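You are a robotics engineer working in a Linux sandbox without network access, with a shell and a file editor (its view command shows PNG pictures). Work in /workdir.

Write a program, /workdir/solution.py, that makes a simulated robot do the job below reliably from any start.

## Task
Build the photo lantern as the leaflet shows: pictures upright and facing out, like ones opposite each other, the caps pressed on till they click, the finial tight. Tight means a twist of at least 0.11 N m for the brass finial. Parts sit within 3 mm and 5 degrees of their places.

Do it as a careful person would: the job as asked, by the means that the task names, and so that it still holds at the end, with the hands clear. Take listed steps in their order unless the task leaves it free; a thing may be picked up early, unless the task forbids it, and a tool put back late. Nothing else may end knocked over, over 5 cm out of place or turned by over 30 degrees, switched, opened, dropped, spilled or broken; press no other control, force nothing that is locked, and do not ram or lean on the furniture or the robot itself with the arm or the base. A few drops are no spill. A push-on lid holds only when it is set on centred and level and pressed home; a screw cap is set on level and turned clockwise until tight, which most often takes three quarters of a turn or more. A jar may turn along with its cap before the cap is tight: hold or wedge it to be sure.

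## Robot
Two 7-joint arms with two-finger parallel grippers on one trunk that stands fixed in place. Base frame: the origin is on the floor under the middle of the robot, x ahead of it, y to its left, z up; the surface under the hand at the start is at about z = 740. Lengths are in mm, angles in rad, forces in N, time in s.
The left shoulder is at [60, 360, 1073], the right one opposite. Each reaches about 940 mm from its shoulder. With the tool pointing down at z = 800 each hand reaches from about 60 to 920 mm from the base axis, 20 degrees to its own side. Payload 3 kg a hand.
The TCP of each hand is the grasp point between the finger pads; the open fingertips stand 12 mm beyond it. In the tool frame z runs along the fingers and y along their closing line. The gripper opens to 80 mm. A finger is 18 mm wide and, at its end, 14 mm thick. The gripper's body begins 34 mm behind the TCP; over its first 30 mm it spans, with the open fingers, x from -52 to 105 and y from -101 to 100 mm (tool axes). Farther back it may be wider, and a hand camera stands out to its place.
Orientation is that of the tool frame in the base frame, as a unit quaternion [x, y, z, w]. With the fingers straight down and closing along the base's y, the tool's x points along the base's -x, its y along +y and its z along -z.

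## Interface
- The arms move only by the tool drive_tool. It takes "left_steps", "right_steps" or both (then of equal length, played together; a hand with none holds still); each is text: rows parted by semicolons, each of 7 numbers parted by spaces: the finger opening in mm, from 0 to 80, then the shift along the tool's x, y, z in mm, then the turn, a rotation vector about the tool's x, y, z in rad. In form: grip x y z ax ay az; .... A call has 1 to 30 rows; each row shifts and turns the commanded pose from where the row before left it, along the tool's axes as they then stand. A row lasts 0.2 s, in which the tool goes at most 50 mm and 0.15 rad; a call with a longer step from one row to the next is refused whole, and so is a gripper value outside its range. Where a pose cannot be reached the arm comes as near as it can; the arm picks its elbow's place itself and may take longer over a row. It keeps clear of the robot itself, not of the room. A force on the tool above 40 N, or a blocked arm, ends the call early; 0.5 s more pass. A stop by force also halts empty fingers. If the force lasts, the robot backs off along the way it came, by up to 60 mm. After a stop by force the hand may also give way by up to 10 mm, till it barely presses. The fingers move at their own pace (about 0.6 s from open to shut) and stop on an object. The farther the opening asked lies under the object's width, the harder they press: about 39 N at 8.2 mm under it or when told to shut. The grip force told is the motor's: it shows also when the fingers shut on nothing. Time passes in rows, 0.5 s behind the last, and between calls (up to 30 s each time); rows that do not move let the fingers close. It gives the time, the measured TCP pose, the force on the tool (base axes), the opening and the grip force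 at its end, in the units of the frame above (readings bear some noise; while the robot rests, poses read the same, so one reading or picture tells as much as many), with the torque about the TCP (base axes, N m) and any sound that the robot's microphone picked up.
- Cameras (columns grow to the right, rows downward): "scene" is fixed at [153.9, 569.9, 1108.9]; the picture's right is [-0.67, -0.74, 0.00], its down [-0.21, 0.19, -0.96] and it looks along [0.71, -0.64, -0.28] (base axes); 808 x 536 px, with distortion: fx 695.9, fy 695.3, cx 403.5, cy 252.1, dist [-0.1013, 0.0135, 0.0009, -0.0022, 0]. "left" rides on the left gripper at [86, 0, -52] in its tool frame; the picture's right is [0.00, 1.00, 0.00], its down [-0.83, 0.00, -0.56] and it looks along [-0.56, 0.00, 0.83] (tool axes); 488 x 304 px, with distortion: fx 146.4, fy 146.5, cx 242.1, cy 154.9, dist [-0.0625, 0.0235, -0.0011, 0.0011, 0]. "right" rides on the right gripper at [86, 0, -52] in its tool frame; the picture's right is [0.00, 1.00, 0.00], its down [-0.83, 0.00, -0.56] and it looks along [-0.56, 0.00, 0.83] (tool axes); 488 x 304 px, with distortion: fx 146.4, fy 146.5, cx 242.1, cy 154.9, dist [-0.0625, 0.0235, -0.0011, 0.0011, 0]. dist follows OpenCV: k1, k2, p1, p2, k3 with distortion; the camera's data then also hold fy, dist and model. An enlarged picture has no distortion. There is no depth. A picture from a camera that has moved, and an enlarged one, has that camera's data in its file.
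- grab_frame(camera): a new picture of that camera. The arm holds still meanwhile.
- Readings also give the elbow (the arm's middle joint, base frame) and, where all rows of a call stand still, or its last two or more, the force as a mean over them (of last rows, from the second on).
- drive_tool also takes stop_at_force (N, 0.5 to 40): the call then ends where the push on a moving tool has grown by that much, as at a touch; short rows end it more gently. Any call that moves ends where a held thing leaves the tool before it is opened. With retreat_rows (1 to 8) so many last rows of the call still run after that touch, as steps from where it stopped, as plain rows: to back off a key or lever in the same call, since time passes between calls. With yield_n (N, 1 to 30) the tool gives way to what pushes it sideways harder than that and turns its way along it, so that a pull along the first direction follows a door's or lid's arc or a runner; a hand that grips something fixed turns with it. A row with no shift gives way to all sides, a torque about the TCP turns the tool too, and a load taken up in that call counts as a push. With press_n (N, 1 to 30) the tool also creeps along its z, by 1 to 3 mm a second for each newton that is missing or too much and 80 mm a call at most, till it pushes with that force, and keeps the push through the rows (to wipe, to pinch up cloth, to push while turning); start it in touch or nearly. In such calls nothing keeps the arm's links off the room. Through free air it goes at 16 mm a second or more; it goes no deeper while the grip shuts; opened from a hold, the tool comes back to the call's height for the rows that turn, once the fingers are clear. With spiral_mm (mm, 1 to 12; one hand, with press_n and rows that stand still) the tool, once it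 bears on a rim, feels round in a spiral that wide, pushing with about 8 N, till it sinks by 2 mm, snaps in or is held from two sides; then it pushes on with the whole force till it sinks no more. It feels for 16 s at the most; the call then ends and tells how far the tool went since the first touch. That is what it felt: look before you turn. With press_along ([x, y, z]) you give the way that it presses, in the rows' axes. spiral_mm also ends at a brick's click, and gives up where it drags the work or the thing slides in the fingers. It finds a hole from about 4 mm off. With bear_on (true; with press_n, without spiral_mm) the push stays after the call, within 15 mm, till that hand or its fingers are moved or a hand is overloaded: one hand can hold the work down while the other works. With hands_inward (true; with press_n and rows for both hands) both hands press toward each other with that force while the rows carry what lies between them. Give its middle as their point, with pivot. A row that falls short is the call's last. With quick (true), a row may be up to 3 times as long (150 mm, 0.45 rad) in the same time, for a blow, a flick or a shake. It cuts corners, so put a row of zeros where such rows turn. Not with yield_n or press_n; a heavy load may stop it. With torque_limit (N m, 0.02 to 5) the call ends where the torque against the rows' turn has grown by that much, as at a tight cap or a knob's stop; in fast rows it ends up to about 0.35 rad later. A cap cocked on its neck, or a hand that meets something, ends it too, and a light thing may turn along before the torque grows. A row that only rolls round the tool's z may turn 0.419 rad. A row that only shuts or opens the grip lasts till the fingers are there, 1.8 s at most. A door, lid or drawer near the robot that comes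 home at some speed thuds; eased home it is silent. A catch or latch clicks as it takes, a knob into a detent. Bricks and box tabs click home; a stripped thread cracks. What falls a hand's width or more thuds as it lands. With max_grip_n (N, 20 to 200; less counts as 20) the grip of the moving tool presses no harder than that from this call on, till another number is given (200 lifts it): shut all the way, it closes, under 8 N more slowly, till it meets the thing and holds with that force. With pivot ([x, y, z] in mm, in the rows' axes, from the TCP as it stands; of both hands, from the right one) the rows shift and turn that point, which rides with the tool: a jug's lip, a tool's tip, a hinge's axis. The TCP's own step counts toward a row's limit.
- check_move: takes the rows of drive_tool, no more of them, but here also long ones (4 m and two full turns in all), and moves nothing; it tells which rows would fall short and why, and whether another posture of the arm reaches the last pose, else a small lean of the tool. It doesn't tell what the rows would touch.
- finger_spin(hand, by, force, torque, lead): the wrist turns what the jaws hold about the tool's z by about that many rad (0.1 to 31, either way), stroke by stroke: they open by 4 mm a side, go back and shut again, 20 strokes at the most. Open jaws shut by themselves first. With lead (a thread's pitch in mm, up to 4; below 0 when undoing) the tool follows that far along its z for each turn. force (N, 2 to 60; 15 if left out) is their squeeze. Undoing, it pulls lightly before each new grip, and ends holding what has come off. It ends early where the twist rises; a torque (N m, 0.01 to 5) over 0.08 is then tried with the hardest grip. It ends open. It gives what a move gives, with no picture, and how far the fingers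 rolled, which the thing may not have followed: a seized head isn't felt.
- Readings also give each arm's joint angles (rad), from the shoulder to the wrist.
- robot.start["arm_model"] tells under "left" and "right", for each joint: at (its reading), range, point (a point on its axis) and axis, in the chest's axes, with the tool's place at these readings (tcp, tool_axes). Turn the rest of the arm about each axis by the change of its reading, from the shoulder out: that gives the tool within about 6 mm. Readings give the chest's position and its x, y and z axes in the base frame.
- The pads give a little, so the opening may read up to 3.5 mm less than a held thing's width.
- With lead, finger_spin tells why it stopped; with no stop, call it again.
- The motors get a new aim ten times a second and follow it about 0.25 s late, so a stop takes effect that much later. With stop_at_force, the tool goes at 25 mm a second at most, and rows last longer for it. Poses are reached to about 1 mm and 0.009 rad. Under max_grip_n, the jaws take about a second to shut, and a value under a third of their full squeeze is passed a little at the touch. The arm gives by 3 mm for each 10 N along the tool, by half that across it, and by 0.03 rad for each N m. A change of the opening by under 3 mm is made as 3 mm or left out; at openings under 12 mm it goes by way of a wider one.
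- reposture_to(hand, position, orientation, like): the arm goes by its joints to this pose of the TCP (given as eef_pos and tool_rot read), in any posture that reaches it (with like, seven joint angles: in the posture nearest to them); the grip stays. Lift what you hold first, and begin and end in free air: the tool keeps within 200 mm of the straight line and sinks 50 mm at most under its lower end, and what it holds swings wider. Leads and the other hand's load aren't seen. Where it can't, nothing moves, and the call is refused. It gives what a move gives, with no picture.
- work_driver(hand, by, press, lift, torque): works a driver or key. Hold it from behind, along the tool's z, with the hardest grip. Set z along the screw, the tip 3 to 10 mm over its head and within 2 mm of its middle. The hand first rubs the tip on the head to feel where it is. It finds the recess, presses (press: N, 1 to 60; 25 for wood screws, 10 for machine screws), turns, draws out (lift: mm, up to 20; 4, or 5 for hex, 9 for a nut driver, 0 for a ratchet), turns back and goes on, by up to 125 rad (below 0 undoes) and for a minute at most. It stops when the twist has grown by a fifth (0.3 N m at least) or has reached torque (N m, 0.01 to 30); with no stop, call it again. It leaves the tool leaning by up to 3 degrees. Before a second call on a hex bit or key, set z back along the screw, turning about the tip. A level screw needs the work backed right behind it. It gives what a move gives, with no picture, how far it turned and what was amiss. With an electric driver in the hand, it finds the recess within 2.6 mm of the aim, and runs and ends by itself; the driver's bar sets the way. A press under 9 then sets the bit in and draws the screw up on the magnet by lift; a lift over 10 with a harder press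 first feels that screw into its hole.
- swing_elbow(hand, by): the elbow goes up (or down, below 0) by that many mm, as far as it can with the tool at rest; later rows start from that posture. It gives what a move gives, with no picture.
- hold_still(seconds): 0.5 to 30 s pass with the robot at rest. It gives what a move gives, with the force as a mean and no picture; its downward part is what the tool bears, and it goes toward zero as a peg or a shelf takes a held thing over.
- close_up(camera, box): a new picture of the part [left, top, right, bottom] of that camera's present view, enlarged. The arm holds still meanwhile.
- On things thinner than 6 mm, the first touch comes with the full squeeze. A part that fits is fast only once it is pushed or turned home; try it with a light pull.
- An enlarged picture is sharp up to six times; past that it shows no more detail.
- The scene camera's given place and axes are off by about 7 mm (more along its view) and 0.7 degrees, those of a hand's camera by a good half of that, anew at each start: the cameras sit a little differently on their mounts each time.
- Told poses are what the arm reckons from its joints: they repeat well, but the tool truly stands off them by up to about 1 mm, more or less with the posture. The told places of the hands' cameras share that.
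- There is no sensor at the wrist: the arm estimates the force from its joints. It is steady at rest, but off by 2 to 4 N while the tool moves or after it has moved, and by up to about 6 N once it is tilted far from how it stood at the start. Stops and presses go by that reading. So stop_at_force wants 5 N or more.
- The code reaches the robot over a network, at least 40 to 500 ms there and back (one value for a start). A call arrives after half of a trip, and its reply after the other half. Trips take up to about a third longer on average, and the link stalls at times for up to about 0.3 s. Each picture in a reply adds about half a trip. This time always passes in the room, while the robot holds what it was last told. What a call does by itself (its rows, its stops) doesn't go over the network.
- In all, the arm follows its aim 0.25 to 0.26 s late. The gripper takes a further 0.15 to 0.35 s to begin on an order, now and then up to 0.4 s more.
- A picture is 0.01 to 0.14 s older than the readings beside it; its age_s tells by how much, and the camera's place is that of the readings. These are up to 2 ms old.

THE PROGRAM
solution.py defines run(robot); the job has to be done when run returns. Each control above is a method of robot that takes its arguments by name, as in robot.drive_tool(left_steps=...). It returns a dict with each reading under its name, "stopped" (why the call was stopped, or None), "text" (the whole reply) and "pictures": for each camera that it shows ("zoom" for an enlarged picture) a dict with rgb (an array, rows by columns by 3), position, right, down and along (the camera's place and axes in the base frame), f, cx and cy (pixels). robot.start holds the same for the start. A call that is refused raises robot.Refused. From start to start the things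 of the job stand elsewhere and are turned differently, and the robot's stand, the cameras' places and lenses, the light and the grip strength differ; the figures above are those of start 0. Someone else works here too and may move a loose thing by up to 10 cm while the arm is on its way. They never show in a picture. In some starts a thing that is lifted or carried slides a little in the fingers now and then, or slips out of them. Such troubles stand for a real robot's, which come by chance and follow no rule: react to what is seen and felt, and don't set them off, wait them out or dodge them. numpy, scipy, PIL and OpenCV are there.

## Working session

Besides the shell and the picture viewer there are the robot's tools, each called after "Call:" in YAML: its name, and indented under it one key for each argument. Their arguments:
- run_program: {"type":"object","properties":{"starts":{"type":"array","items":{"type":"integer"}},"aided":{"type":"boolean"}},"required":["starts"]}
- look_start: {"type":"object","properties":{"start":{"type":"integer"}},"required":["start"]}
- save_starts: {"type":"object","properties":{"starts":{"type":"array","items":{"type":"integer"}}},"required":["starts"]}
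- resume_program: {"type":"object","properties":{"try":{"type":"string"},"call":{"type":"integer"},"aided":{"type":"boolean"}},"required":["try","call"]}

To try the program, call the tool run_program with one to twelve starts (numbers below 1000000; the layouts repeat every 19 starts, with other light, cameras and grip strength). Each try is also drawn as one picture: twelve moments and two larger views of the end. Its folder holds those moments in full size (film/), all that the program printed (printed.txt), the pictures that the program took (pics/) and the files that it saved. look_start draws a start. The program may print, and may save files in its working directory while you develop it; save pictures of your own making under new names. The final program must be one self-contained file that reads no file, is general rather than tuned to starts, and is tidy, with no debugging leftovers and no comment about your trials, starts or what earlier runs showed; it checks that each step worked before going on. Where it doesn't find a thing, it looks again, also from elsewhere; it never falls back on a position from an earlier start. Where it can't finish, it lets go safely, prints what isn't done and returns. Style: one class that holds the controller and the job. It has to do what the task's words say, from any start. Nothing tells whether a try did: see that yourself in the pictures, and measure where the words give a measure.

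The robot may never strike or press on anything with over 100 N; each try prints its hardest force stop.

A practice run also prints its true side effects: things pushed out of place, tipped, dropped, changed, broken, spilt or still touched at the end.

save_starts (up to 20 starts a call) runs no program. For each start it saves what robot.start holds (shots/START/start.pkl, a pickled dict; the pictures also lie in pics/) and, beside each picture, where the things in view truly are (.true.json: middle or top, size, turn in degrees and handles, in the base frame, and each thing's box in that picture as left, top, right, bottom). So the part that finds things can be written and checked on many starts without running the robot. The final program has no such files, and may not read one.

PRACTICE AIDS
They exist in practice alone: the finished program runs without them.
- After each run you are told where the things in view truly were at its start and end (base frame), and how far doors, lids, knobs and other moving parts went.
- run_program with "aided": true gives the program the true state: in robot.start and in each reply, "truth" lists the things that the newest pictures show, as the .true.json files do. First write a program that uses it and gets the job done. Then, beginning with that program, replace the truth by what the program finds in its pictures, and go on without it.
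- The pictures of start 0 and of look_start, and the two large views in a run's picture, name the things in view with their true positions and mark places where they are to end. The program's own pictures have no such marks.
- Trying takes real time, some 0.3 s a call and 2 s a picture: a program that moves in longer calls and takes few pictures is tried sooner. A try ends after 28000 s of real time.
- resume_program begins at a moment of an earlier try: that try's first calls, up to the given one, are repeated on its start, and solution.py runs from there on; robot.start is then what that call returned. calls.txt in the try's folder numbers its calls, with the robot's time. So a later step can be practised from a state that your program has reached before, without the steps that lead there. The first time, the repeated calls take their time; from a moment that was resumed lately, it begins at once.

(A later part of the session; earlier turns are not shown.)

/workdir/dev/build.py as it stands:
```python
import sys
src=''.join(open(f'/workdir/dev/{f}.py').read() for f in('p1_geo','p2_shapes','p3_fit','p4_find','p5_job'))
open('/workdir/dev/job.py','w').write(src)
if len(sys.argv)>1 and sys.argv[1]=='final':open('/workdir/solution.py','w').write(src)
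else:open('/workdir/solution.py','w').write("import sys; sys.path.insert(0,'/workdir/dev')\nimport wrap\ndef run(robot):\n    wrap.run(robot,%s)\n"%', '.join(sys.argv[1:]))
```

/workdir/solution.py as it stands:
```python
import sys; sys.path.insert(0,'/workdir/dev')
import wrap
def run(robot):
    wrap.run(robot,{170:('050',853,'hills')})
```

```bash
cd /workdir/dev && sed -n 1,620p p5_job.py
```

```text
# ---------------------------------------------------------------- the job

GENTLE, FIRM = 20, 200


def part(count, seats, entry, height, width, folds, yaws=(0,), spots=((0, 0, 0),), spare=14, tilt=50, score=0.6,
         rest=2.3, waist=None, topple=5, skew=90, squeeze=FIRM):
    """A kind of part.

    entry, rest: how far over its seat it first meets the lantern, and at most comes to rest.
    height, spots, yaws, tilt: where and how it is held; waist, skew: where, and how far askew, once it has fallen.
    folds: into how many like turns it falls. topple: from what lean it drops back on its foot.
    """
    return Record(**locals())


SIDES = [upright(0, 0, DECK, k * 90 * DEG) @ pose((-ROD, 0, 0)) for k in range(4)]
PANE = dict(entry=POST_TOP - DECK, height=84.5, width=2.4, folds=1, yaws=(90, -90), spare=10, score=0.55,
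            spots=[(0, 0, 0), (0, -18, 0), (0, 18, 0)], waist=43)
KIT = {
    "base": part(1, [], 0, POST_TOP + 13, 5, 1, yaws=range(0, 360, 30), tilt=15, score=1.4),
    "rack": part(1, [], 0, 0, 0, 2),
    "light": part(1, [pose((0, 0, DECK))], 7.3, 20.5, 37.8, 24, waist=13, topple=55, squeeze=GENTLE),
    "tube": part(1, [pose((0, 0, DECK))], 7.3, 62, 56, 24, score=0.4, waist=55, topple=10, squeeze=GENTLE),
    "post": part(4, [pose((*at, POCKET_FLOOR)) for at in CORNERS], ROD_TOP - POCKET_FLOOR, 86, 18, 4, score=0.9,
                 waist=72, topple=3, skew=30),
    "dog": part(2, SIDES, **PANE),
    "hills": part(2, SIDES, **PANE),
    "frame": part(1, [pose((0, 0, POST_TOP))], ROD_TOP - POST_TOP, 6.5, 25, 4, yaws=(90, -90),
                  spots=[(45.5, 0, 0), (45.5, 0, 6.5)]),
    "cap": part(4, [pose((*at, FRAME_TOP)) for at in CORNERS], ROD_TOP - FRAME_TOP, 14.5, 14.8, 24, rest=3.0,
                waist=9, topple=15),
    "roof": part(1, [pose((0, 0, FRAME_TOP - 7))], 7, 43.5, 21.6, 4, yaws=range(0, 90, 15), waist=41,
                 topple=50, skew=0),
    "finial": part(1, [pose((0, 0, NECK_TOP))], 8.2, 13.5, 24, 24, tilt=0, rest=7.2, waist=8, topple=38),
}
STEPS = ("light", "tube", "post", "dog", "hills", "frame", "cap", "roof", "finial")
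PANES = ("dog", "hills")
TWO_ENDED = ("post", "tube")
HANDLES = ("frame", "post", *PANES, "cap", "base")
HOLDERS = {"rack": PANES, "board": ("post",)}
SLOTS = [upright(x, y, 0, yaw) for x in (-45, 45) for y in (-56, 56) for yaw in (0, math.pi)]
OUTLOOKS = ((620, 190, 0), (660, 260, 0), (570, 130, 0), (800, 130, 90))
UPPER_ARM, FOREARM, FULL_STRETCH, WRIST_RADIUS = 326.6, 392.8, 712.0, 57.0
TABLE_EDGE, WALL = 550.0, -485.0
AWKWARD, OUT_OF_REACH = 12.0, 1000.0
MOUNT_SPREAD = np.array([4, 4, 6, 0.005, 0.005, 0.005])
SCENE_SPREAD = np.array([16, 16, 16, 0.012, 0.012, 0.012])
POSE_SPREAD = np.array([0.3, 0.3, 0.3, 0.0007, 0.0007, 0.0007])
AIM_SCATTER = np.diag([0.4, 0.4, 0.4, 0.003, 0.003, 0.003]) ** 2
STILL = np.zeros(6)
first, second = operator.itemgetter(0), operator.itemgetter(1)
Setback = RuntimeError


def item(kind, T):
    """A thing on the bench. Once built in, seat is its pose on the base and fast tells that it needs no more;
    a doubtful one needs a close look."""
    return Record(kind=kind, T=T, seat=None, fast=False, doubtful=False)


def make_plan(cost, hand, thing, take, put, grip):
    """How a thing is moved.

    take, grip: the tool's pose on it, as it stands and as it is counted once held; put: the tool's pose at the goal.
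    host, seat, entry: what it goes into, where, and how deep; origin: where it is set down otherwise.
    """
    kit = KIT[thing.kind]
    return Record(cost=cost, hand=hand, thing=thing, take=inv(thing.T) @ take, put=put, grip=grip, hold=inv(grip),
                  host=None, seat=None, entry=kit.entry, origin=thing.T, edgewise=False,
                  opening=kit.width + kit.spare, widths=(max(kit.width - 5, 0.5), kit.width + 2))


def middle_of(thing):
    return place(thing.T, MIDDLES[thing.kind])


def slid(pivot, shift, turn, share=1.0):
    """A move along the bench: a turn about the pivot and a shift, or some share of both."""
    return upright(*(pivot + share * shift), share * turn) @ pose(np.negative(pivot))


def has_fallen(thing):
    """Whether a thing has to be set up before it can be built in."""
    return bool(KIT[thing.kind].waist) and lean_of(thing.T) > (8 if thing.kind in PANES else 25) * DEG


@contextlib.contextmanager
def supposing(things, poses):
    """For a while, count some things as having other poses."""
    before = [thing.T for thing in things]
    for thing, T in zip(things, poses):
        thing.T = T
    yield
    for thing, T in zip(things, before):
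        thing.T = T


class LanternBuilder:
    """Finds the kit, then takes one part after the other, lines it up by eye and seats it by feel."""

    def __init__(self, robot):
        self.robot = robot
        self.state = dict(robot.start)
        self.lenses = {name: dict(picture, rgb=None, size=np.array(picture["rgb"].shape[1::-1]))
                       for name, picture in robot.start["pictures"].items()}
        self.mounts = {name: np.zeros(6) for name in self.lenses}
        self.scene_helps = False
        self.hands = []
        for name, side in (("left", 1), ("right", -1)):
            shoulder = np.add(robot.start["chest position"], robot.start["arm_model"][name]["point"][1])
            self.hands.append(Record(name=name, side=side, shoulder=shoulder, grip=80.0, load=None, hold=None,
                                     plan=None, calibrated=False))
            self.forget_aim(self.hands[-1])
        self.table = 740.0
        self.things, self.underlays = [], []
        self.base = self.handled = None
        self.greys = {}
        self.drawn = set()
        self.failed = []
        self.remedies = []
        self.heard = ""

    # ------------------------------------------------------------ moving

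    def call(self, control, **arguments):
        try:
            reply = getattr(self.robot, control)(**arguments)
        except self.robot.Refused as refusal:
            raise Setback(f"{control} was refused: {refusal}") from refusal
        self.state.update(reply)
        self.heard += str(reply.get("heard", ""))
        for hand in self.hands:
            if hand.load:
                hand.load.T = self.tool(hand) @ hand.hold
        return reply

    def read(self, hand, name):
        return self.state[f"{hand.name}_{name}"]

    def tool(self, hand):
        return pose(self.read(hand, "eef_pos"), Rotation.from_quat(self.read(hand, "tool_rot")).as_rotvec())

    def forget_aim(self, hand):
        hand.aim, hand.doubt = self.tool(hand), AIM_SCATTER.copy()

    def note_aim(self, hand, aim):
        """The joints stop in small steps round the commanded pose: a Kalman filter keeps track of the latter."""
        carry = np.eye(6)
        carry[:3, 3:] = np.cross(np.eye(3), aim[:3, 3] - hand.aim[:3, 3]).T
        doubt = carry @ hand.doubt @ carry.T + 0.01 * AIM_SCATTER
        T = self.tool(hand)
        miss = np.r_[T[:3, 3] - aim[:3, 3], turn_of(T @ inv(aim))]
        if miss @ np.linalg.solve(doubt + AIM_SCATTER, miss) > 45:
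            return self.forget_aim(hand)
        gain = doubt @ np.linalg.inv(doubt + AIM_SCATTER)
        fix = gain @ miss
        hand.aim, hand.doubt = pose(aim[:3, 3] + fix[:3], fix[3:]) @ pose(-aim[:3, 3]) @ aim, doubt - gain @ doubt

    def grips(self, plan):
        """Whether the fingers stand as wide as they do on the plan's thing."""
        return plan.widths[0] < self.read(plan.hand, "width") < plan.widths[1]

    def move(self, hand, control, /, **arguments):
        """A call that moves a hand; gives why it was stopped, or None."""
        reply = self.call(control, **arguments)
        stopped = reply["stopped"] or ("the arm touched something" if " leant on " in reply["text"] else None)
        if stopped:
            self.forget_aim(hand)
        if hand.load and not self.grips(hand.plan):
            hand.load, hand.plan.thing.doubtful = None, True
            if hand.plan.host is self.base and self.off_seat(hand.plan, hand.plan.thing.T)[0] < 40:
                self.leave_in_seat(hand.plan)
            raise Setback(f"the {hand.plan.thing.kind} has slipped out")
        return stopped

    def drive(self, hand, rows, **options):
        """Play rows; gives why they were stopped, or None."""
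        for start in range(0, len(rows), 30):
            some = rows[start:start + 30]
            text = ";".join(" ".join(f"{v:.6f}" for v in (hand.grip, *row)) for row in some)
            stopped = self.move(hand, "drive_tool", **{hand.name + "_steps": text}, **options)
            if stopped:
                return stopped
            if "press_n" in options:
                self.forget_aim(hand)
            elif np.any(some):
                self.note_aim(hand, functools.reduce(np.matmul, [pose(row[:3], row[3:]) for row in some], hand.aim))
        return None

    @staticmethod
    def rows_to(hand, path, step):
        """Rows that lead straight from pose to pose, at most step mm each."""
        T, rows = hand.aim, []
        for goal in path:
            distance, angle = gap(T, goal)
            n = max(1, math.ceil(distance / step), math.ceil(angle / 0.14))
            shift, turn = (goal[:3, 3] - T[:3, 3]) / n, turn_of(inv(T) @ goal) / n
            for _ in range(n):
                rows.append((*(shift @ T[:3, :3]), *turn))
                T = pose(shift) @ T @ pose(turn=turn)
        return rows

    def go(self, hand, path, step=45.0, **options):
        return self.drive(hand, self.rows_to(hand, path, step) + [STILL] * (0 if options else 2), **options)

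    def set_grip(self, hand, opening, squeeze=FIRM):
        hand.grip = min(80.0, opening)
        self.drive(hand, [STILL] * 2, max_grip_n=squeeze)

    def press(self, hand, force, rows, **options):
        """Push straight down with this force through some rows."""
        down = [float(v) for v in -UP @ self.tool(hand)[:3, :3]]
        self.drive(hand, rows, press_n=force, press_along=down, **options)

    @staticmethod
    def stretch(hand, T):
        """How far the wrist has to be from the shoulder for this tool pose."""
        away = T[:3, 3] - 207 * T[:3, 2] - hand.shoulder
        along = away @ T[:3, 2]
        return math.hypot(along, np.linalg.norm(away - along * T[:3, 2]) - 88)

    @staticmethod
    def forearm(hand, T, hub=None):
        """The forearm's axes (along, to its left, above it) at a tool pose, with the elbow up."""
        fingers, away = T[:3, 2], T[:3, 3] - 207 * T[:3, 2] - hand.shoulder
        away = away - 88 * unit(away - (away @ fingers) * fingers) if hub is None else hub - hand.shoulder
        length = np.linalg.norm(away)
        corner = np.clip((length ** 2 + FOREARM ** 2 - UPPER_ARM ** 2) / (2 * length * FOREARM), -1, 1)
        pitch = math.asin(away[2] / length) - math.acos(corner) - 12 * DEG
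        return (upright(0, 0, 0, math.atan2(away[1], away[0])) @ pose(turn=(0, -pitch, 0)))[:3, :3].T

    def bend(self, hand, T):
        """How far the tool has to point above the forearm's line; 0 if it points below."""
        along, _, above = self.forearm(hand, T) @ T[:3, 2]
        return math.acos(min(along, 1.0)) if above > 0 else 0.0

    def wrist(self, hand, T):
        """The middles of balls that cover the wrist, whose hub stands out to the right, and the forearm's end."""
        joint, hub = T[:3, 3] - 207 * T[:3, 2], None
        for _ in range(2):
            axes = self.forearm(hand, T, hub)
            _, left, above = axes @ T[:3, 2]
            aside = unit(np.array([0, above, -left]) @ axes) * (-1 if above > abs(left) else 1)
            hub = joint - 88 * np.cross(aside, T[:3, 2])
        return np.vstack([joint, hub + np.array([(0, 0), (40, 0), (80, 0), (65, -70), (30, -140)]) @ (aside, axes[0])])

    @staticmethod
    def twist(hand, T):
        """The tool's heading, and how far that is from the middle of the last joint's range."""
        away = T[:3, 3] - hand.shoulder
        middle = math.atan2(away[1], away[0]) - hand.side * 45 * DEG
        off = wrap(math.atan2(-T[0, 1], T[1, 1]) - middle)
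        return middle + off, off

    def drawn_in(self, hand, T, limit=FULL_STRETCH - 12):
        """The pose, drawn toward the shoulder as far as the arm's length and the leaflet ask, and off the wall."""
        back = pose((*(5 * unit(hand.shoulder[:2] - T[:2, 3])), 0))
        for _ in range(60):
            if self.stretch(hand, T) < limit and self.nearness(T, hand.grip, self.all_of("leaflet")) > 12:
                break
            T = back @ T
        rightmost = min(self.wrist(hand, T)[:, 1].min() + 10 - WRIST_RADIUS,
                        place(T, hand_corners(hand.grip))[:, 1].min() - 15)
        return pose((0, max(WALL - rightmost, 0), 0)) @ T

    def lifted(self, hand, T):
        """The pose, raised till the hand and its load pass over everything on the bench."""
        points = hand_corners(hand.grip)
        if hand.load:
            points = np.vstack([points, place(hand.hold, SKINS[hand.load.kind])])
        tops = [place(thing.T, SKINS[thing.kind])[:, 2].max() for thing in self.lying_about() if thing.kind != "leaflet"]
        lowest = min(place(T, points)[:, 2].min(), self.wrist(hand, T)[:, 2].min() - WRIST_RADIUS)
        return raised(T, max(0.0, max(tops + [self.table + ROD_TOP]) + 18 - lowest))

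    def posture(self, hand, T):
        """The joint angles that give a tool pose with the elbow up and the forearm rolled no more than need be."""
        def miss(angles):
            U = pose(model["tcp"], Rotation.from_matrix(np.transpose(model["tool_axes"])).as_rotvec())
            for point, axis, turn in list(zip(model["point"], model["axis"], angles - model["at"]))[::-1]:
                U = pose(point, np.multiply(axis, turn)) @ pose(np.negative(point)) @ U
            return np.r_[U[:3, 3] + chest - T[:3, 3], 300 * turn_of(inv(U) @ T), 20 * angles[2], 3 * angles[4]]

        model, chest = self.robot.start["arm_model"][hand.name], self.robot.start["chest position"]
        heading = math.atan2(*(T[:3, 3] - hand.shoulder)[1::-1])
        limits = np.transpose(model["range"]) + [[0.05], [-0.05]]
        rough = (-hand.side * heading, 0.5, 0, 1.7, 0, 1.0, hand.side * (self.twist(hand, T)[0] - heading))
        return least_squares(miss, np.clip(rough, *limits), bounds=limits, xtol=1e-3).x

    def swing_to(self, hand, T):
        """Go to a pose by the joints, so that the elbow does not drift toward the wall."""
        stopped = self.move(hand, "reposture_to", hand=hand.name, position=T[:3, 3].tolist(),
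                            orientation=Rotation.from_matrix(T[:3, :3]).as_quat().tolist(),
                            like=self.posture(hand, T).tolist())
        if stopped:
            raise Setback(f"stopped on the way: {stopped}")
        self.note_aim(hand, T)

    def travel(self, hand, goal):
        """Up, and across to just over goal, turning the way that the last joint allows."""
        ends = [self.lifted(hand, T) for T in (hand.aim, goal)]
< truncated lines 302-366 >
...= [(SHAPES[other.kind], other.T) for other in self.things if other is not thing
                  and np.linalg.norm(line - other.T[:3, 3], axis=1).min() < 190 and other.kind != "leaflet"]
        return sighting(view, SHAPES[thing.kind], thing.T, moves, others + view.hands)

    def shift_thing(self, thing, T):
        """Note a thing's new pose; what is built on the base goes along with it."""
        if thing is self.base:
            for other in self.things:
                if other.seat is not None:
                    other.T = T @ inv(thing.T) @ other.T
        thing.T = T

    def locate(self, thing, views, reach, turn=0.12, rise=0.0, lean=0.0, slack=0.4, **scoring):
        """Fit a thing's pose to views, looking so far round its present one; gives the pose and its support."""
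        spans = {0: (reach, reach / 8), 1: (reach, reach / 8)}
        leans = lean_of(thing.T) > 25 * DEG
        if KIT[thing.kind].folds <= 4 or leans:
            spans[5] = (turn, turn / 4)
        if rise > 2:
            spans[2] = (rise, rise / 4)
        frame = pose(middle_of(thing)) if leans else thing.T
        values = {"thing": np.zeros(6)}
        sightings = [self.sight(view, thing, [("thing", frame, 1)]) for view in views]
        vote(sightings, values, "thing", spans, 1.5 * reach + 30 * turn)
        sway = max(lean, 0.03 * (thing.kind in PANES and not leans))
        spread = [reach, reach, max(rise, 0.3), lean, sway, turn if 5 in spans else 0]
        radii = (6, 4, 2.5, 1.5, 1.2) if lean else (2.5, 1.5, 1.0, 0.7)
        refine(sightings, values, {"thing": np.array(spread)}, radii, slack)
        self.judge(sightings, values)
        return moved(sightings[0], values), support_of(sightings, **scoring)

    def judge(self, sightings, values):
        return support_of(sightings)

    def survey(self, attempt, masked):
        """Colour plans of the bench from both sides, by the hands that are free, without the masked things."""
        free = [hand for hand in self.hands if not hand.load]
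        masked = [*masked, *(hand.load for hand in self.hands if hand.load)]
        x, y, yaw = OUTLOOKS[attempt]
        plans = []
        for side in (1, -1):
            hand = max(free, key=lambda hand: hand.side * side)
            self.park(self.other(hand))
            hand.grip = 80.0
            across = side * y if hand.side == side else side * 40
            spot = tool_pose((x, across, self.table + 290), -side * yaw * DEG, (0 if yaw else 12) * DEG)
            self.travel(hand, self.drawn_in(hand, spot))
            views = [self.snap(hand.name, [(ahead, across + aside, self.table + 20)], 135)
                     for ahead in (650, 880) for aside in (-250, 0, 230)]
            plans.append(colour_plan(views, self.table, masked))
            self.greys[hand.name] = plans[-1].grey
        return plans

    def pin_down(self, thing, views):
        """The best fit round a rough pose, begun anew from beside it while the support is poor."""
        rough, best = thing.T, (thing.T, -1.0)
        for yaw in (0, 30, -30) if thing.kind == "post" else (0,):
            for x, y in ((0, 0), (6, 0), (-6, 0), (0, 6), (0, -6)):
                thing.T = rough @ upright(x, y, 0, yaw * DEG)
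                fit = self.locate(thing, views, 8, 0.2)
                if fit[1] > best[1] + 0.08:
                    best = fit
                if best[1] > 0.72 or thing.kind in ("cap", "finial"):
                    return best
        return best

    def find(self, kind, plans, count):
        """Add up to count things of a kind, at the best places in the plans that nothing else takes."""
        views = [view for plan in plans for view in plan.views]
        found = []
        for score, T in propose(plans, kind, count + 6):
            thing = item(kind, T)
            if score > KIT[kind].score and not self.taken(thing, found):
                thing.T, support = self.pin_down(thing, views)
                thing.merit = score + support * (kind not in ("cap", "finial"))
                if (support > 0.5 or kind != "frame") and not self.taken(thing, found):
                    found.append(thing)
        self.things += sorted(found, key=lambda thing: -thing.merit)[:count]

    def over_base(self, at):
        return np.abs(place(inv(self.base.T), at)[:2]).max() < 64

    def behind_leaflet(self, T):
        spots = [place(inv(leaflet.T), T[:3, 3]) for leaflet in self.all_of("leaflet")]
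        return any(x > -10 and abs(y) < 285 for x, y, _ in spots)

    def taken(self, thing, more):
        """Whether a thing's place is within another one, or behind the leaflet."""
        for other in self.loose("base", *STEPS) + self.built() + more:
            size = np.abs(SKINS[other.kind][:, :2]).max(axis=0) * (2 if other.kind == thing.kind else 1) + 6
            away = np.abs(place(inv(other.T), thing.T[:3, 3])[:2])
            away = away if KIT[other.kind].folds <= 4 else np.linalg.norm(away)
            apart = math.dist(middle_of(other)[:2], thing.T[:2, 3])
            if apart < 22 if has_fallen(other) else (away < size).all():
                return True
        return self.behind_leaflet(thing.T)

    def spot_base(self):
        """Find the bare base by its colours and edges anywhere on the bench, and the leaflet behind it."""
        for attempt in range(3):
            plans = self.survey(attempt, [])
            views = [view for plan in plans for view in plan.views]
            fits = [(score, *self.locate(item("base", T), views, 8, slack=1.2))
                    for score, T in propose(plans, "base", 4)]
            for score, T, support in sorted(fits, key=lambda fit: -fit[0] - fit[2]):
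                if score + support > KIT["base"].score:
                    self.base = item("base", T)
                    behind = [U for _, U in propose(plans, "leaflet", 6) if U[0, 3] > T[0, 3] + 50]
                    self.things = [self.base] + [item("leaflet", U @ pose(turn=(0, LEAFLET_LEAN, 0))) for U in behind[:1]]
                    return
        raise Setback("the base is not to be seen")

    def find_base(self):
        """Look for the base where it was, then round about; gives the plans that show it."""
        known = self.base.T
        for attempt in range(3):
            plans = self.survey(attempt, [])
            views = [view for plan in plans for view in plan.views]
            near = [T for _, T in propose(plans, "base", 12) if math.dist(T[:2, 3], known[:2, 3]) < 130]
            best = (known, 0.5)
            for T in [known] + [upright(*T[:3, 3], yaw_of(known) + yaw * DEG)
                                for T in near + [known] for yaw in (0, 12, -12, 24, -24, 36, -36, 45)]:
                if best[1] < 0.8:
                    self.shift_thing(self.base, T)
                    best = max(best, self.locate(self.base, views, 8), key=second)
            self.shift_thing(self.base, best[0])
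            if best[1] > 0.5:
                return plans
        raise Setback("the base is not to be seen")

    def take_stock(self):
        """Find the base and every part that is still loose."""
        known = [thing for thing in self.loose(*STEPS) if not thing.doubtful and lean_of(thing.T) < 0.06]
        anew = not self.all_of(*STEPS)
        self.forget([thing for thing in self.standing(*STEPS) if not self.over_base(middle_of(thing))])
        plans = self.find_base()
        if self.built():
            masked = self.built() + [hand.load for hand in self.hands if hand.load]
            plans = [colour_plan(plan.views, self.table, masked) for plan in plans]
        for attempt in (1, 2, None) if anew else (None,):
            for kind in ("frame", "roof", "tube", "light", "dog", "hills", "post", "finial", "cap"):
                if self.missing(kind):
                    self.find(kind, plans, self.missing(kind))
            if attempt is None or not any(self.missing(kind) for kind in STEPS):
                break
            plans = self.survey(attempt, [])
        for thing in self.loose(*STEPS):
            thing.doubtful = not anew and not any(
                other.kind == thing.kind and np.linalg.norm(other.T[:3, 3] - thing.T[:3, 3]) < 6 for other in known)
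        self.note_holders([view for plan in plans for view in plan.views])

    def note_holders(self, views):
        """The rack, the board and the frame's strips lie under their parts, or else where these were."""
        self.underlays = self.underlays or [item("frame", frame.T) for frame in self.loose("frame")]
        posts = [thing for thing in self.standing("post") if not thing.doubtful]
        if len(posts) == 4 or not self.all_of("board"):
            self.forget(self.all_of("board"))
            self.things += [item("board", upright(*post.T[:3, 3], yaw_of(post.T))) for post in posts]
        places, panes = [rack.T for rack in self.all_of("rack")], [pane.T for pane in self.standing(*PANES)]
        if panes:
            places.append(upright(*np.mean(panes, axis=0)[:2, 3], self.table + 8, np.median([*map(yaw_of, panes)])))
        if places:
            self.things += [] if self.all_of("rack") else [item("rack", places[0])]
            self.trace(*self.all_of("rack"), places, views)

    def trace(self, rack, places, views):
        """Find the rack at one of these places, or else within a hand's width of the first; it stays there if unseen."""
        around = [pose((x, y, 0)) @ places[0] for x, y in itertools.product((0, -60, 60), repeat=2)]
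        for n, T in enumerate(places + around):
            for reach, turn in ((45, 0.25), (12, 0.12))[n < len(places):]:
                with supposing([rack], [T]):
                    T, support = self.locate(rack, views, reach, turn)
            if support > 0.5:
                rack.T = T
                return

    def examine(self, guess):
        """Look closely from several sides at where a thing is guessed to be, and note what lies there, if anything."""
        kind, at = guess.kind, middle_of(guess)
        hand = self.nearest_hand(at)
        self.park(self.other(hand))
        hand.grip, views = 80.0, []
        sides, margin = ((50, -20, -90, -160), 40) if kind in PANES else ((50, -20, -90), 22)
        focus = (*at[:2], np.clip(at[2], self.table + 20, self.table + (140 if self.over_base(at) else 20)))
        for yaw in math.atan2(*(at - hand.shoulder)[1::-1]) + hand.side * np.array(sides) * DEG:
            self.travel(hand, self.drawn_in(hand, tool_pose(place(upright(*focus, yaw), (-30, 0, 140)), yaw)))
            views.append(self.snap(hand.name, focus, np.ptp(SKINS[kind], axis=0).max() / 2 + margin))
        thing = (self.make_out_pane if kind in PANES else self.make_out)(guess, views)
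        if thing and not self.is_known(thing):
            self.things.append(thing)

    def is_known(self, thing):
        """Whether a find coincides with a known part that looks like it."""
        alike = next((kinds for kinds in (PANES, ("cap", "finial")) if thing.kind in kinds), [thing.kind])
        return any(KDTree(place(other.T, SKINS[other.kind] * (0.5, 0.5, 1))).query(middle_of(thing))[0] < 8
                   for other in self.all_of(*alike))

    def make_out_pane(self, guess, views):
        """Try the guess and the rack's slots; else it may lie any way: search for it by colour. None if none fits."""
        kind, at = guess.kind, middle_of(guess)
        for view in views:
            free = unmasked(view, self.all_of("leaflet", "light", "tube", *PANES))
            maps = colours(view.rgb / self.greys[view.camera])
            view.maps = {name: cv2.GaussianBlur(share * free, (0, 0), 2) for name, share in maps.items()}
        slots = [rack.T @ slot for rack, slot in self.free_slots(guess) if math.dist((rack.T @ slot)[:2, 3], at[:2]) < 50]
        rough, best = search_pane(kind, views, at, self.table, 140 if self.over_base(at) else 70), (None, 0.55)
        for T in [guess.T, *slots[::2], rough, spun(kind, rough, (math.pi / 2, 0, 0))]:
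            for reach in (10, 3) if best[1] < 0.75 else ():
                T, support = self.locate(item(kind, T), views, reach, 0.12, min(reach, 6), 0.1, 0.7, unseen=50)
                best = max(best, (T, support), key=second)
        if best[0] is None:
            return None
        kind, T = tell_pane(item(kind, (self.handled or guess).T), best[0], views)
        return item(kind, self.on_table(kind, T) if place(T, MIDDLES[kind])[2] < self.table + 3 else T)

    def free_slots(self, thing):
        """The rack's slots that nothing else takes up or lies across, as (rack, slot)."""
        others = [other for other in self.lying_about() if other is not thing and other.kind != "rack"]
        tree = KDTree(np.vstack([place(other.T, SKINS[other.kind]) for other in others]))
        return [(rack, slot) for rack in self.all_of("rack") for slot in SLOTS
                if tree.query(place(rack.T @ slot, SKINS["pane"]))[0].min() > 8]

    def make_out(self, guess, views):
        """Try the guess, the ways that a thing rests on the table or a holder, then propped up; None if none fits."""
        def fit(T, reach, rise):
            return self.locate(item(kind, T), views, reach, 0.2, rise, 0.1, 0.7, unseen=50)

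        kind, at = guess.kind, middle_of(guess)
        best = max((None, 0.46 if kind == "post" else 0.52), fit(fit(guess.T, 10, 2)[0], 3, 3), key=second)
        levels = (0, 12)
        if self.over_base(at):
            levels = (max(DECK, place(guess.T, SKINS[kind])[:, 2].min() - self.table), DECK, 0)
        for floors, leans in ((levels, RESTS[kind][1]), (levels[:1], (12, 25, 45, 65, 78))):
            fits = [fit(upright(*at[:2], self.table + floor, yaw * DEG) @ resting(kind, lean), 16, 2)
                    for floor, lean in itertools.product(floors, leans) if best[1] < 0.68
                    for yaw in range(0, 360 if lean % 180 else 90 if KIT[kind].folds <= 4 else 1, 22)]
            for rough in sorted(fits, key=lambda found: -found[1])[:4]:
                closer = fit(rough[0], 8, 8)
                best = max(best, fit(closer[0], 3, 3), closer, rough, key=second)
        if best[0] is None:
            return None
        return item(kind, spun(kind, best[0], (math.pi * (kind in TWO_ENDED and best[0][2, 2] < 0), 0, 0)))

    def seek(self, kind):
        """Look closely at a kind's doubtful things, and search the bench and the lantern for its missing ones."""
        doubtful = [thing for thing in self.loose(kind) if thing.doubtful]
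        self.forget(doubtful)
        for thing in doubtful:
            self.examine(thing)
        tried, harmless = [], [*HOLDERS] + ["base"] * (RESTS[kind][0] not in ("brass", "wood"))
        for attempt, outlook in enumerate((0, 3, 1, 2)):
            if attempt == 2 and self.missing(kind):
                self.examine(item(kind, raised(self.base.T, max(KIT[kind].seats[0][2, 3], DECK + 22))))
            if not self.missing(kind):
                return
```

```bash
cd /workdir/dev && python3 build.py && cat ../solution.py && sed -n 300,368p p5_job.py
```

```text
import sys; sys.path.insert(0,'/workdir/dev')
import wrap
def run(robot):
    wrap.run(robot,)
        """Up, and across to just over goal, turning the way that the last joint allows."""
        ends = [self.lifted(hand, T) for T in (hand.aim, goal)]
        if gap(hand.aim, ends[0])[0] > 1 and self.go(hand, [self.drawn_in(hand, ends[0], FULL_STRETCH)]):
            raise Setback("the hand does not get up")
        if abs(self.read(hand, "width") - hand.grip) > 2 and not hand.load:
            self.set_grip(hand, hand.grip)
        yaws = [self.twist(hand, T)[0] for T in ends]
        before, after = (pose(turn=(0, 0, -yaw))[:3, :3] @ T[:3, :3] for yaw, T in zip(yaws, ends))
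        swing = Rotation.from_matrix(before.T @ after).as_rotvec()
        sweep = abs(yaws[1] - yaws[0]) * max(np.linalg.norm(T[:2, 2]) for T in ends) + np.linalg.norm(swing)
        n = 1 + int(max(gap(*ends)[0] / 180, sweep / 0.45, abs(yaws[1] - yaws[0])))
        for s in np.arange(1, n) / n:
            T = upright(*(ends[0][:3, 3] * (1 - s) + ends[1][:3, 3] * s), yaws[0] * (1 - s) + yaws[1] * s)
            T[:3, :3] = T[:3, :3] @ before @ pose(turn=swing * s)[:3, :3]
            self.swing_to(hand, self.drawn_in(hand, self.lifted(hand, T)))
        self.swing_to(hand, self.drawn_in(hand, ends[1], FULL_STRETCH - 3))

    def park(self, hand):
        rest = tool_pose((470, 330, self.table + 500) if hand.side > 0 else (600, -320, self.table + 400))
        if gap(self.tool(hand), rest)[0] > 20:
            self.travel(hand, rest)

    def other(self, hand):
        return self.hands[hand is self.hands[0]]

    def nearest_hand(self, at):
        return min(self.hands, key=lambda hand: math.dist(at, hand.shoulder))

    # ------------------------------------------------------------ looking

    def lying_about(self):
        return [thing for thing in self.things if all(thing is not hand.load for hand in self.hands)]

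    def snap(self, camera, points, margin=10.0):
        """An enlarged picture that takes in these points."""
        lens = self.lenses[camera]
        hand = next((hand for hand in self.hands if hand.name == camera), None)
        if hand:
            told = self.tool(hand) @ CAMERA_MOUNT
        else:
            told = pose(lens["position"])
            told[:3, :3] = np.array([lens[k] for k in ("right", "down", "along")]).T
        error = pose(self.mounts[camera][:3], self.mounts[camera][3:])
        local = place(inv(told @ error), np.reshape(points, (-1, 3)))
        depth = np.maximum(local[:, 2:], 20.0)
        ray = np.clip(local[:, :2] / depth, -1.7, 1.7)
        r2 = (ray ** 2).sum(axis=1, keepdims=True)
        pixels = (lens["cx"], lens["cy"]) + lens["f"] * ray * (1 + lens["dist"][0] * r2 + lens["dist"][1] * r2 ** 2)
        border = lens["f"] * margin / depth
        low, high = (np.clip(p, 0, lens["size"]) for p in ((pixels - border).min(axis=0), (pixels + border).max(axis=0)))
        half = lens["size"] / 2 * np.clip(((high - low) / lens["size"]).max(), 1 / 6, 0.62)
        middle = np.clip((low + high) / 2, half, lens["size"] - half)
        picture = self.call("close_up", camera=camera, box=[int(v) for v in (*(middle - half), *(middle + half))])
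        view = make_view(picture["pictures"]["zoom"], camera, self.read(hand, "eef_pos") if hand else None)
        view.T = view.told @ error
        view.opening = self.read(hand, "width") if hand else None
        view.hands = [(hand_shape(self.read(h, "width"), h is hand), self.tool(h)) for h in self.hands]
        return view

    def snap_thing(self, camera, thing, margin=10.0):
        return self.snap(camera, place(thing.T, SKINS[thing.kind][::5]), margin)

    def sight(self, view, thing, moves):
        """A thing as it should show in a view, with whatever may stand in its way."""
        eye, middle = view.T[:3, 3], thing.T[:3, 3]
        line = eye + np.outer(np.linspace(0, 1, 25), middle - eye)
        others = [(SHAPES[other.kind], other.T) for other in self.things if other is not thing
                  and np.linalg.norm(line - other.T[:3, 3], axis=1).min() < 190 and other.kind != "leaflet"]
        return sighting(view, SHAPES[thing.kind], thing.T, moves, others + view.hands)
```

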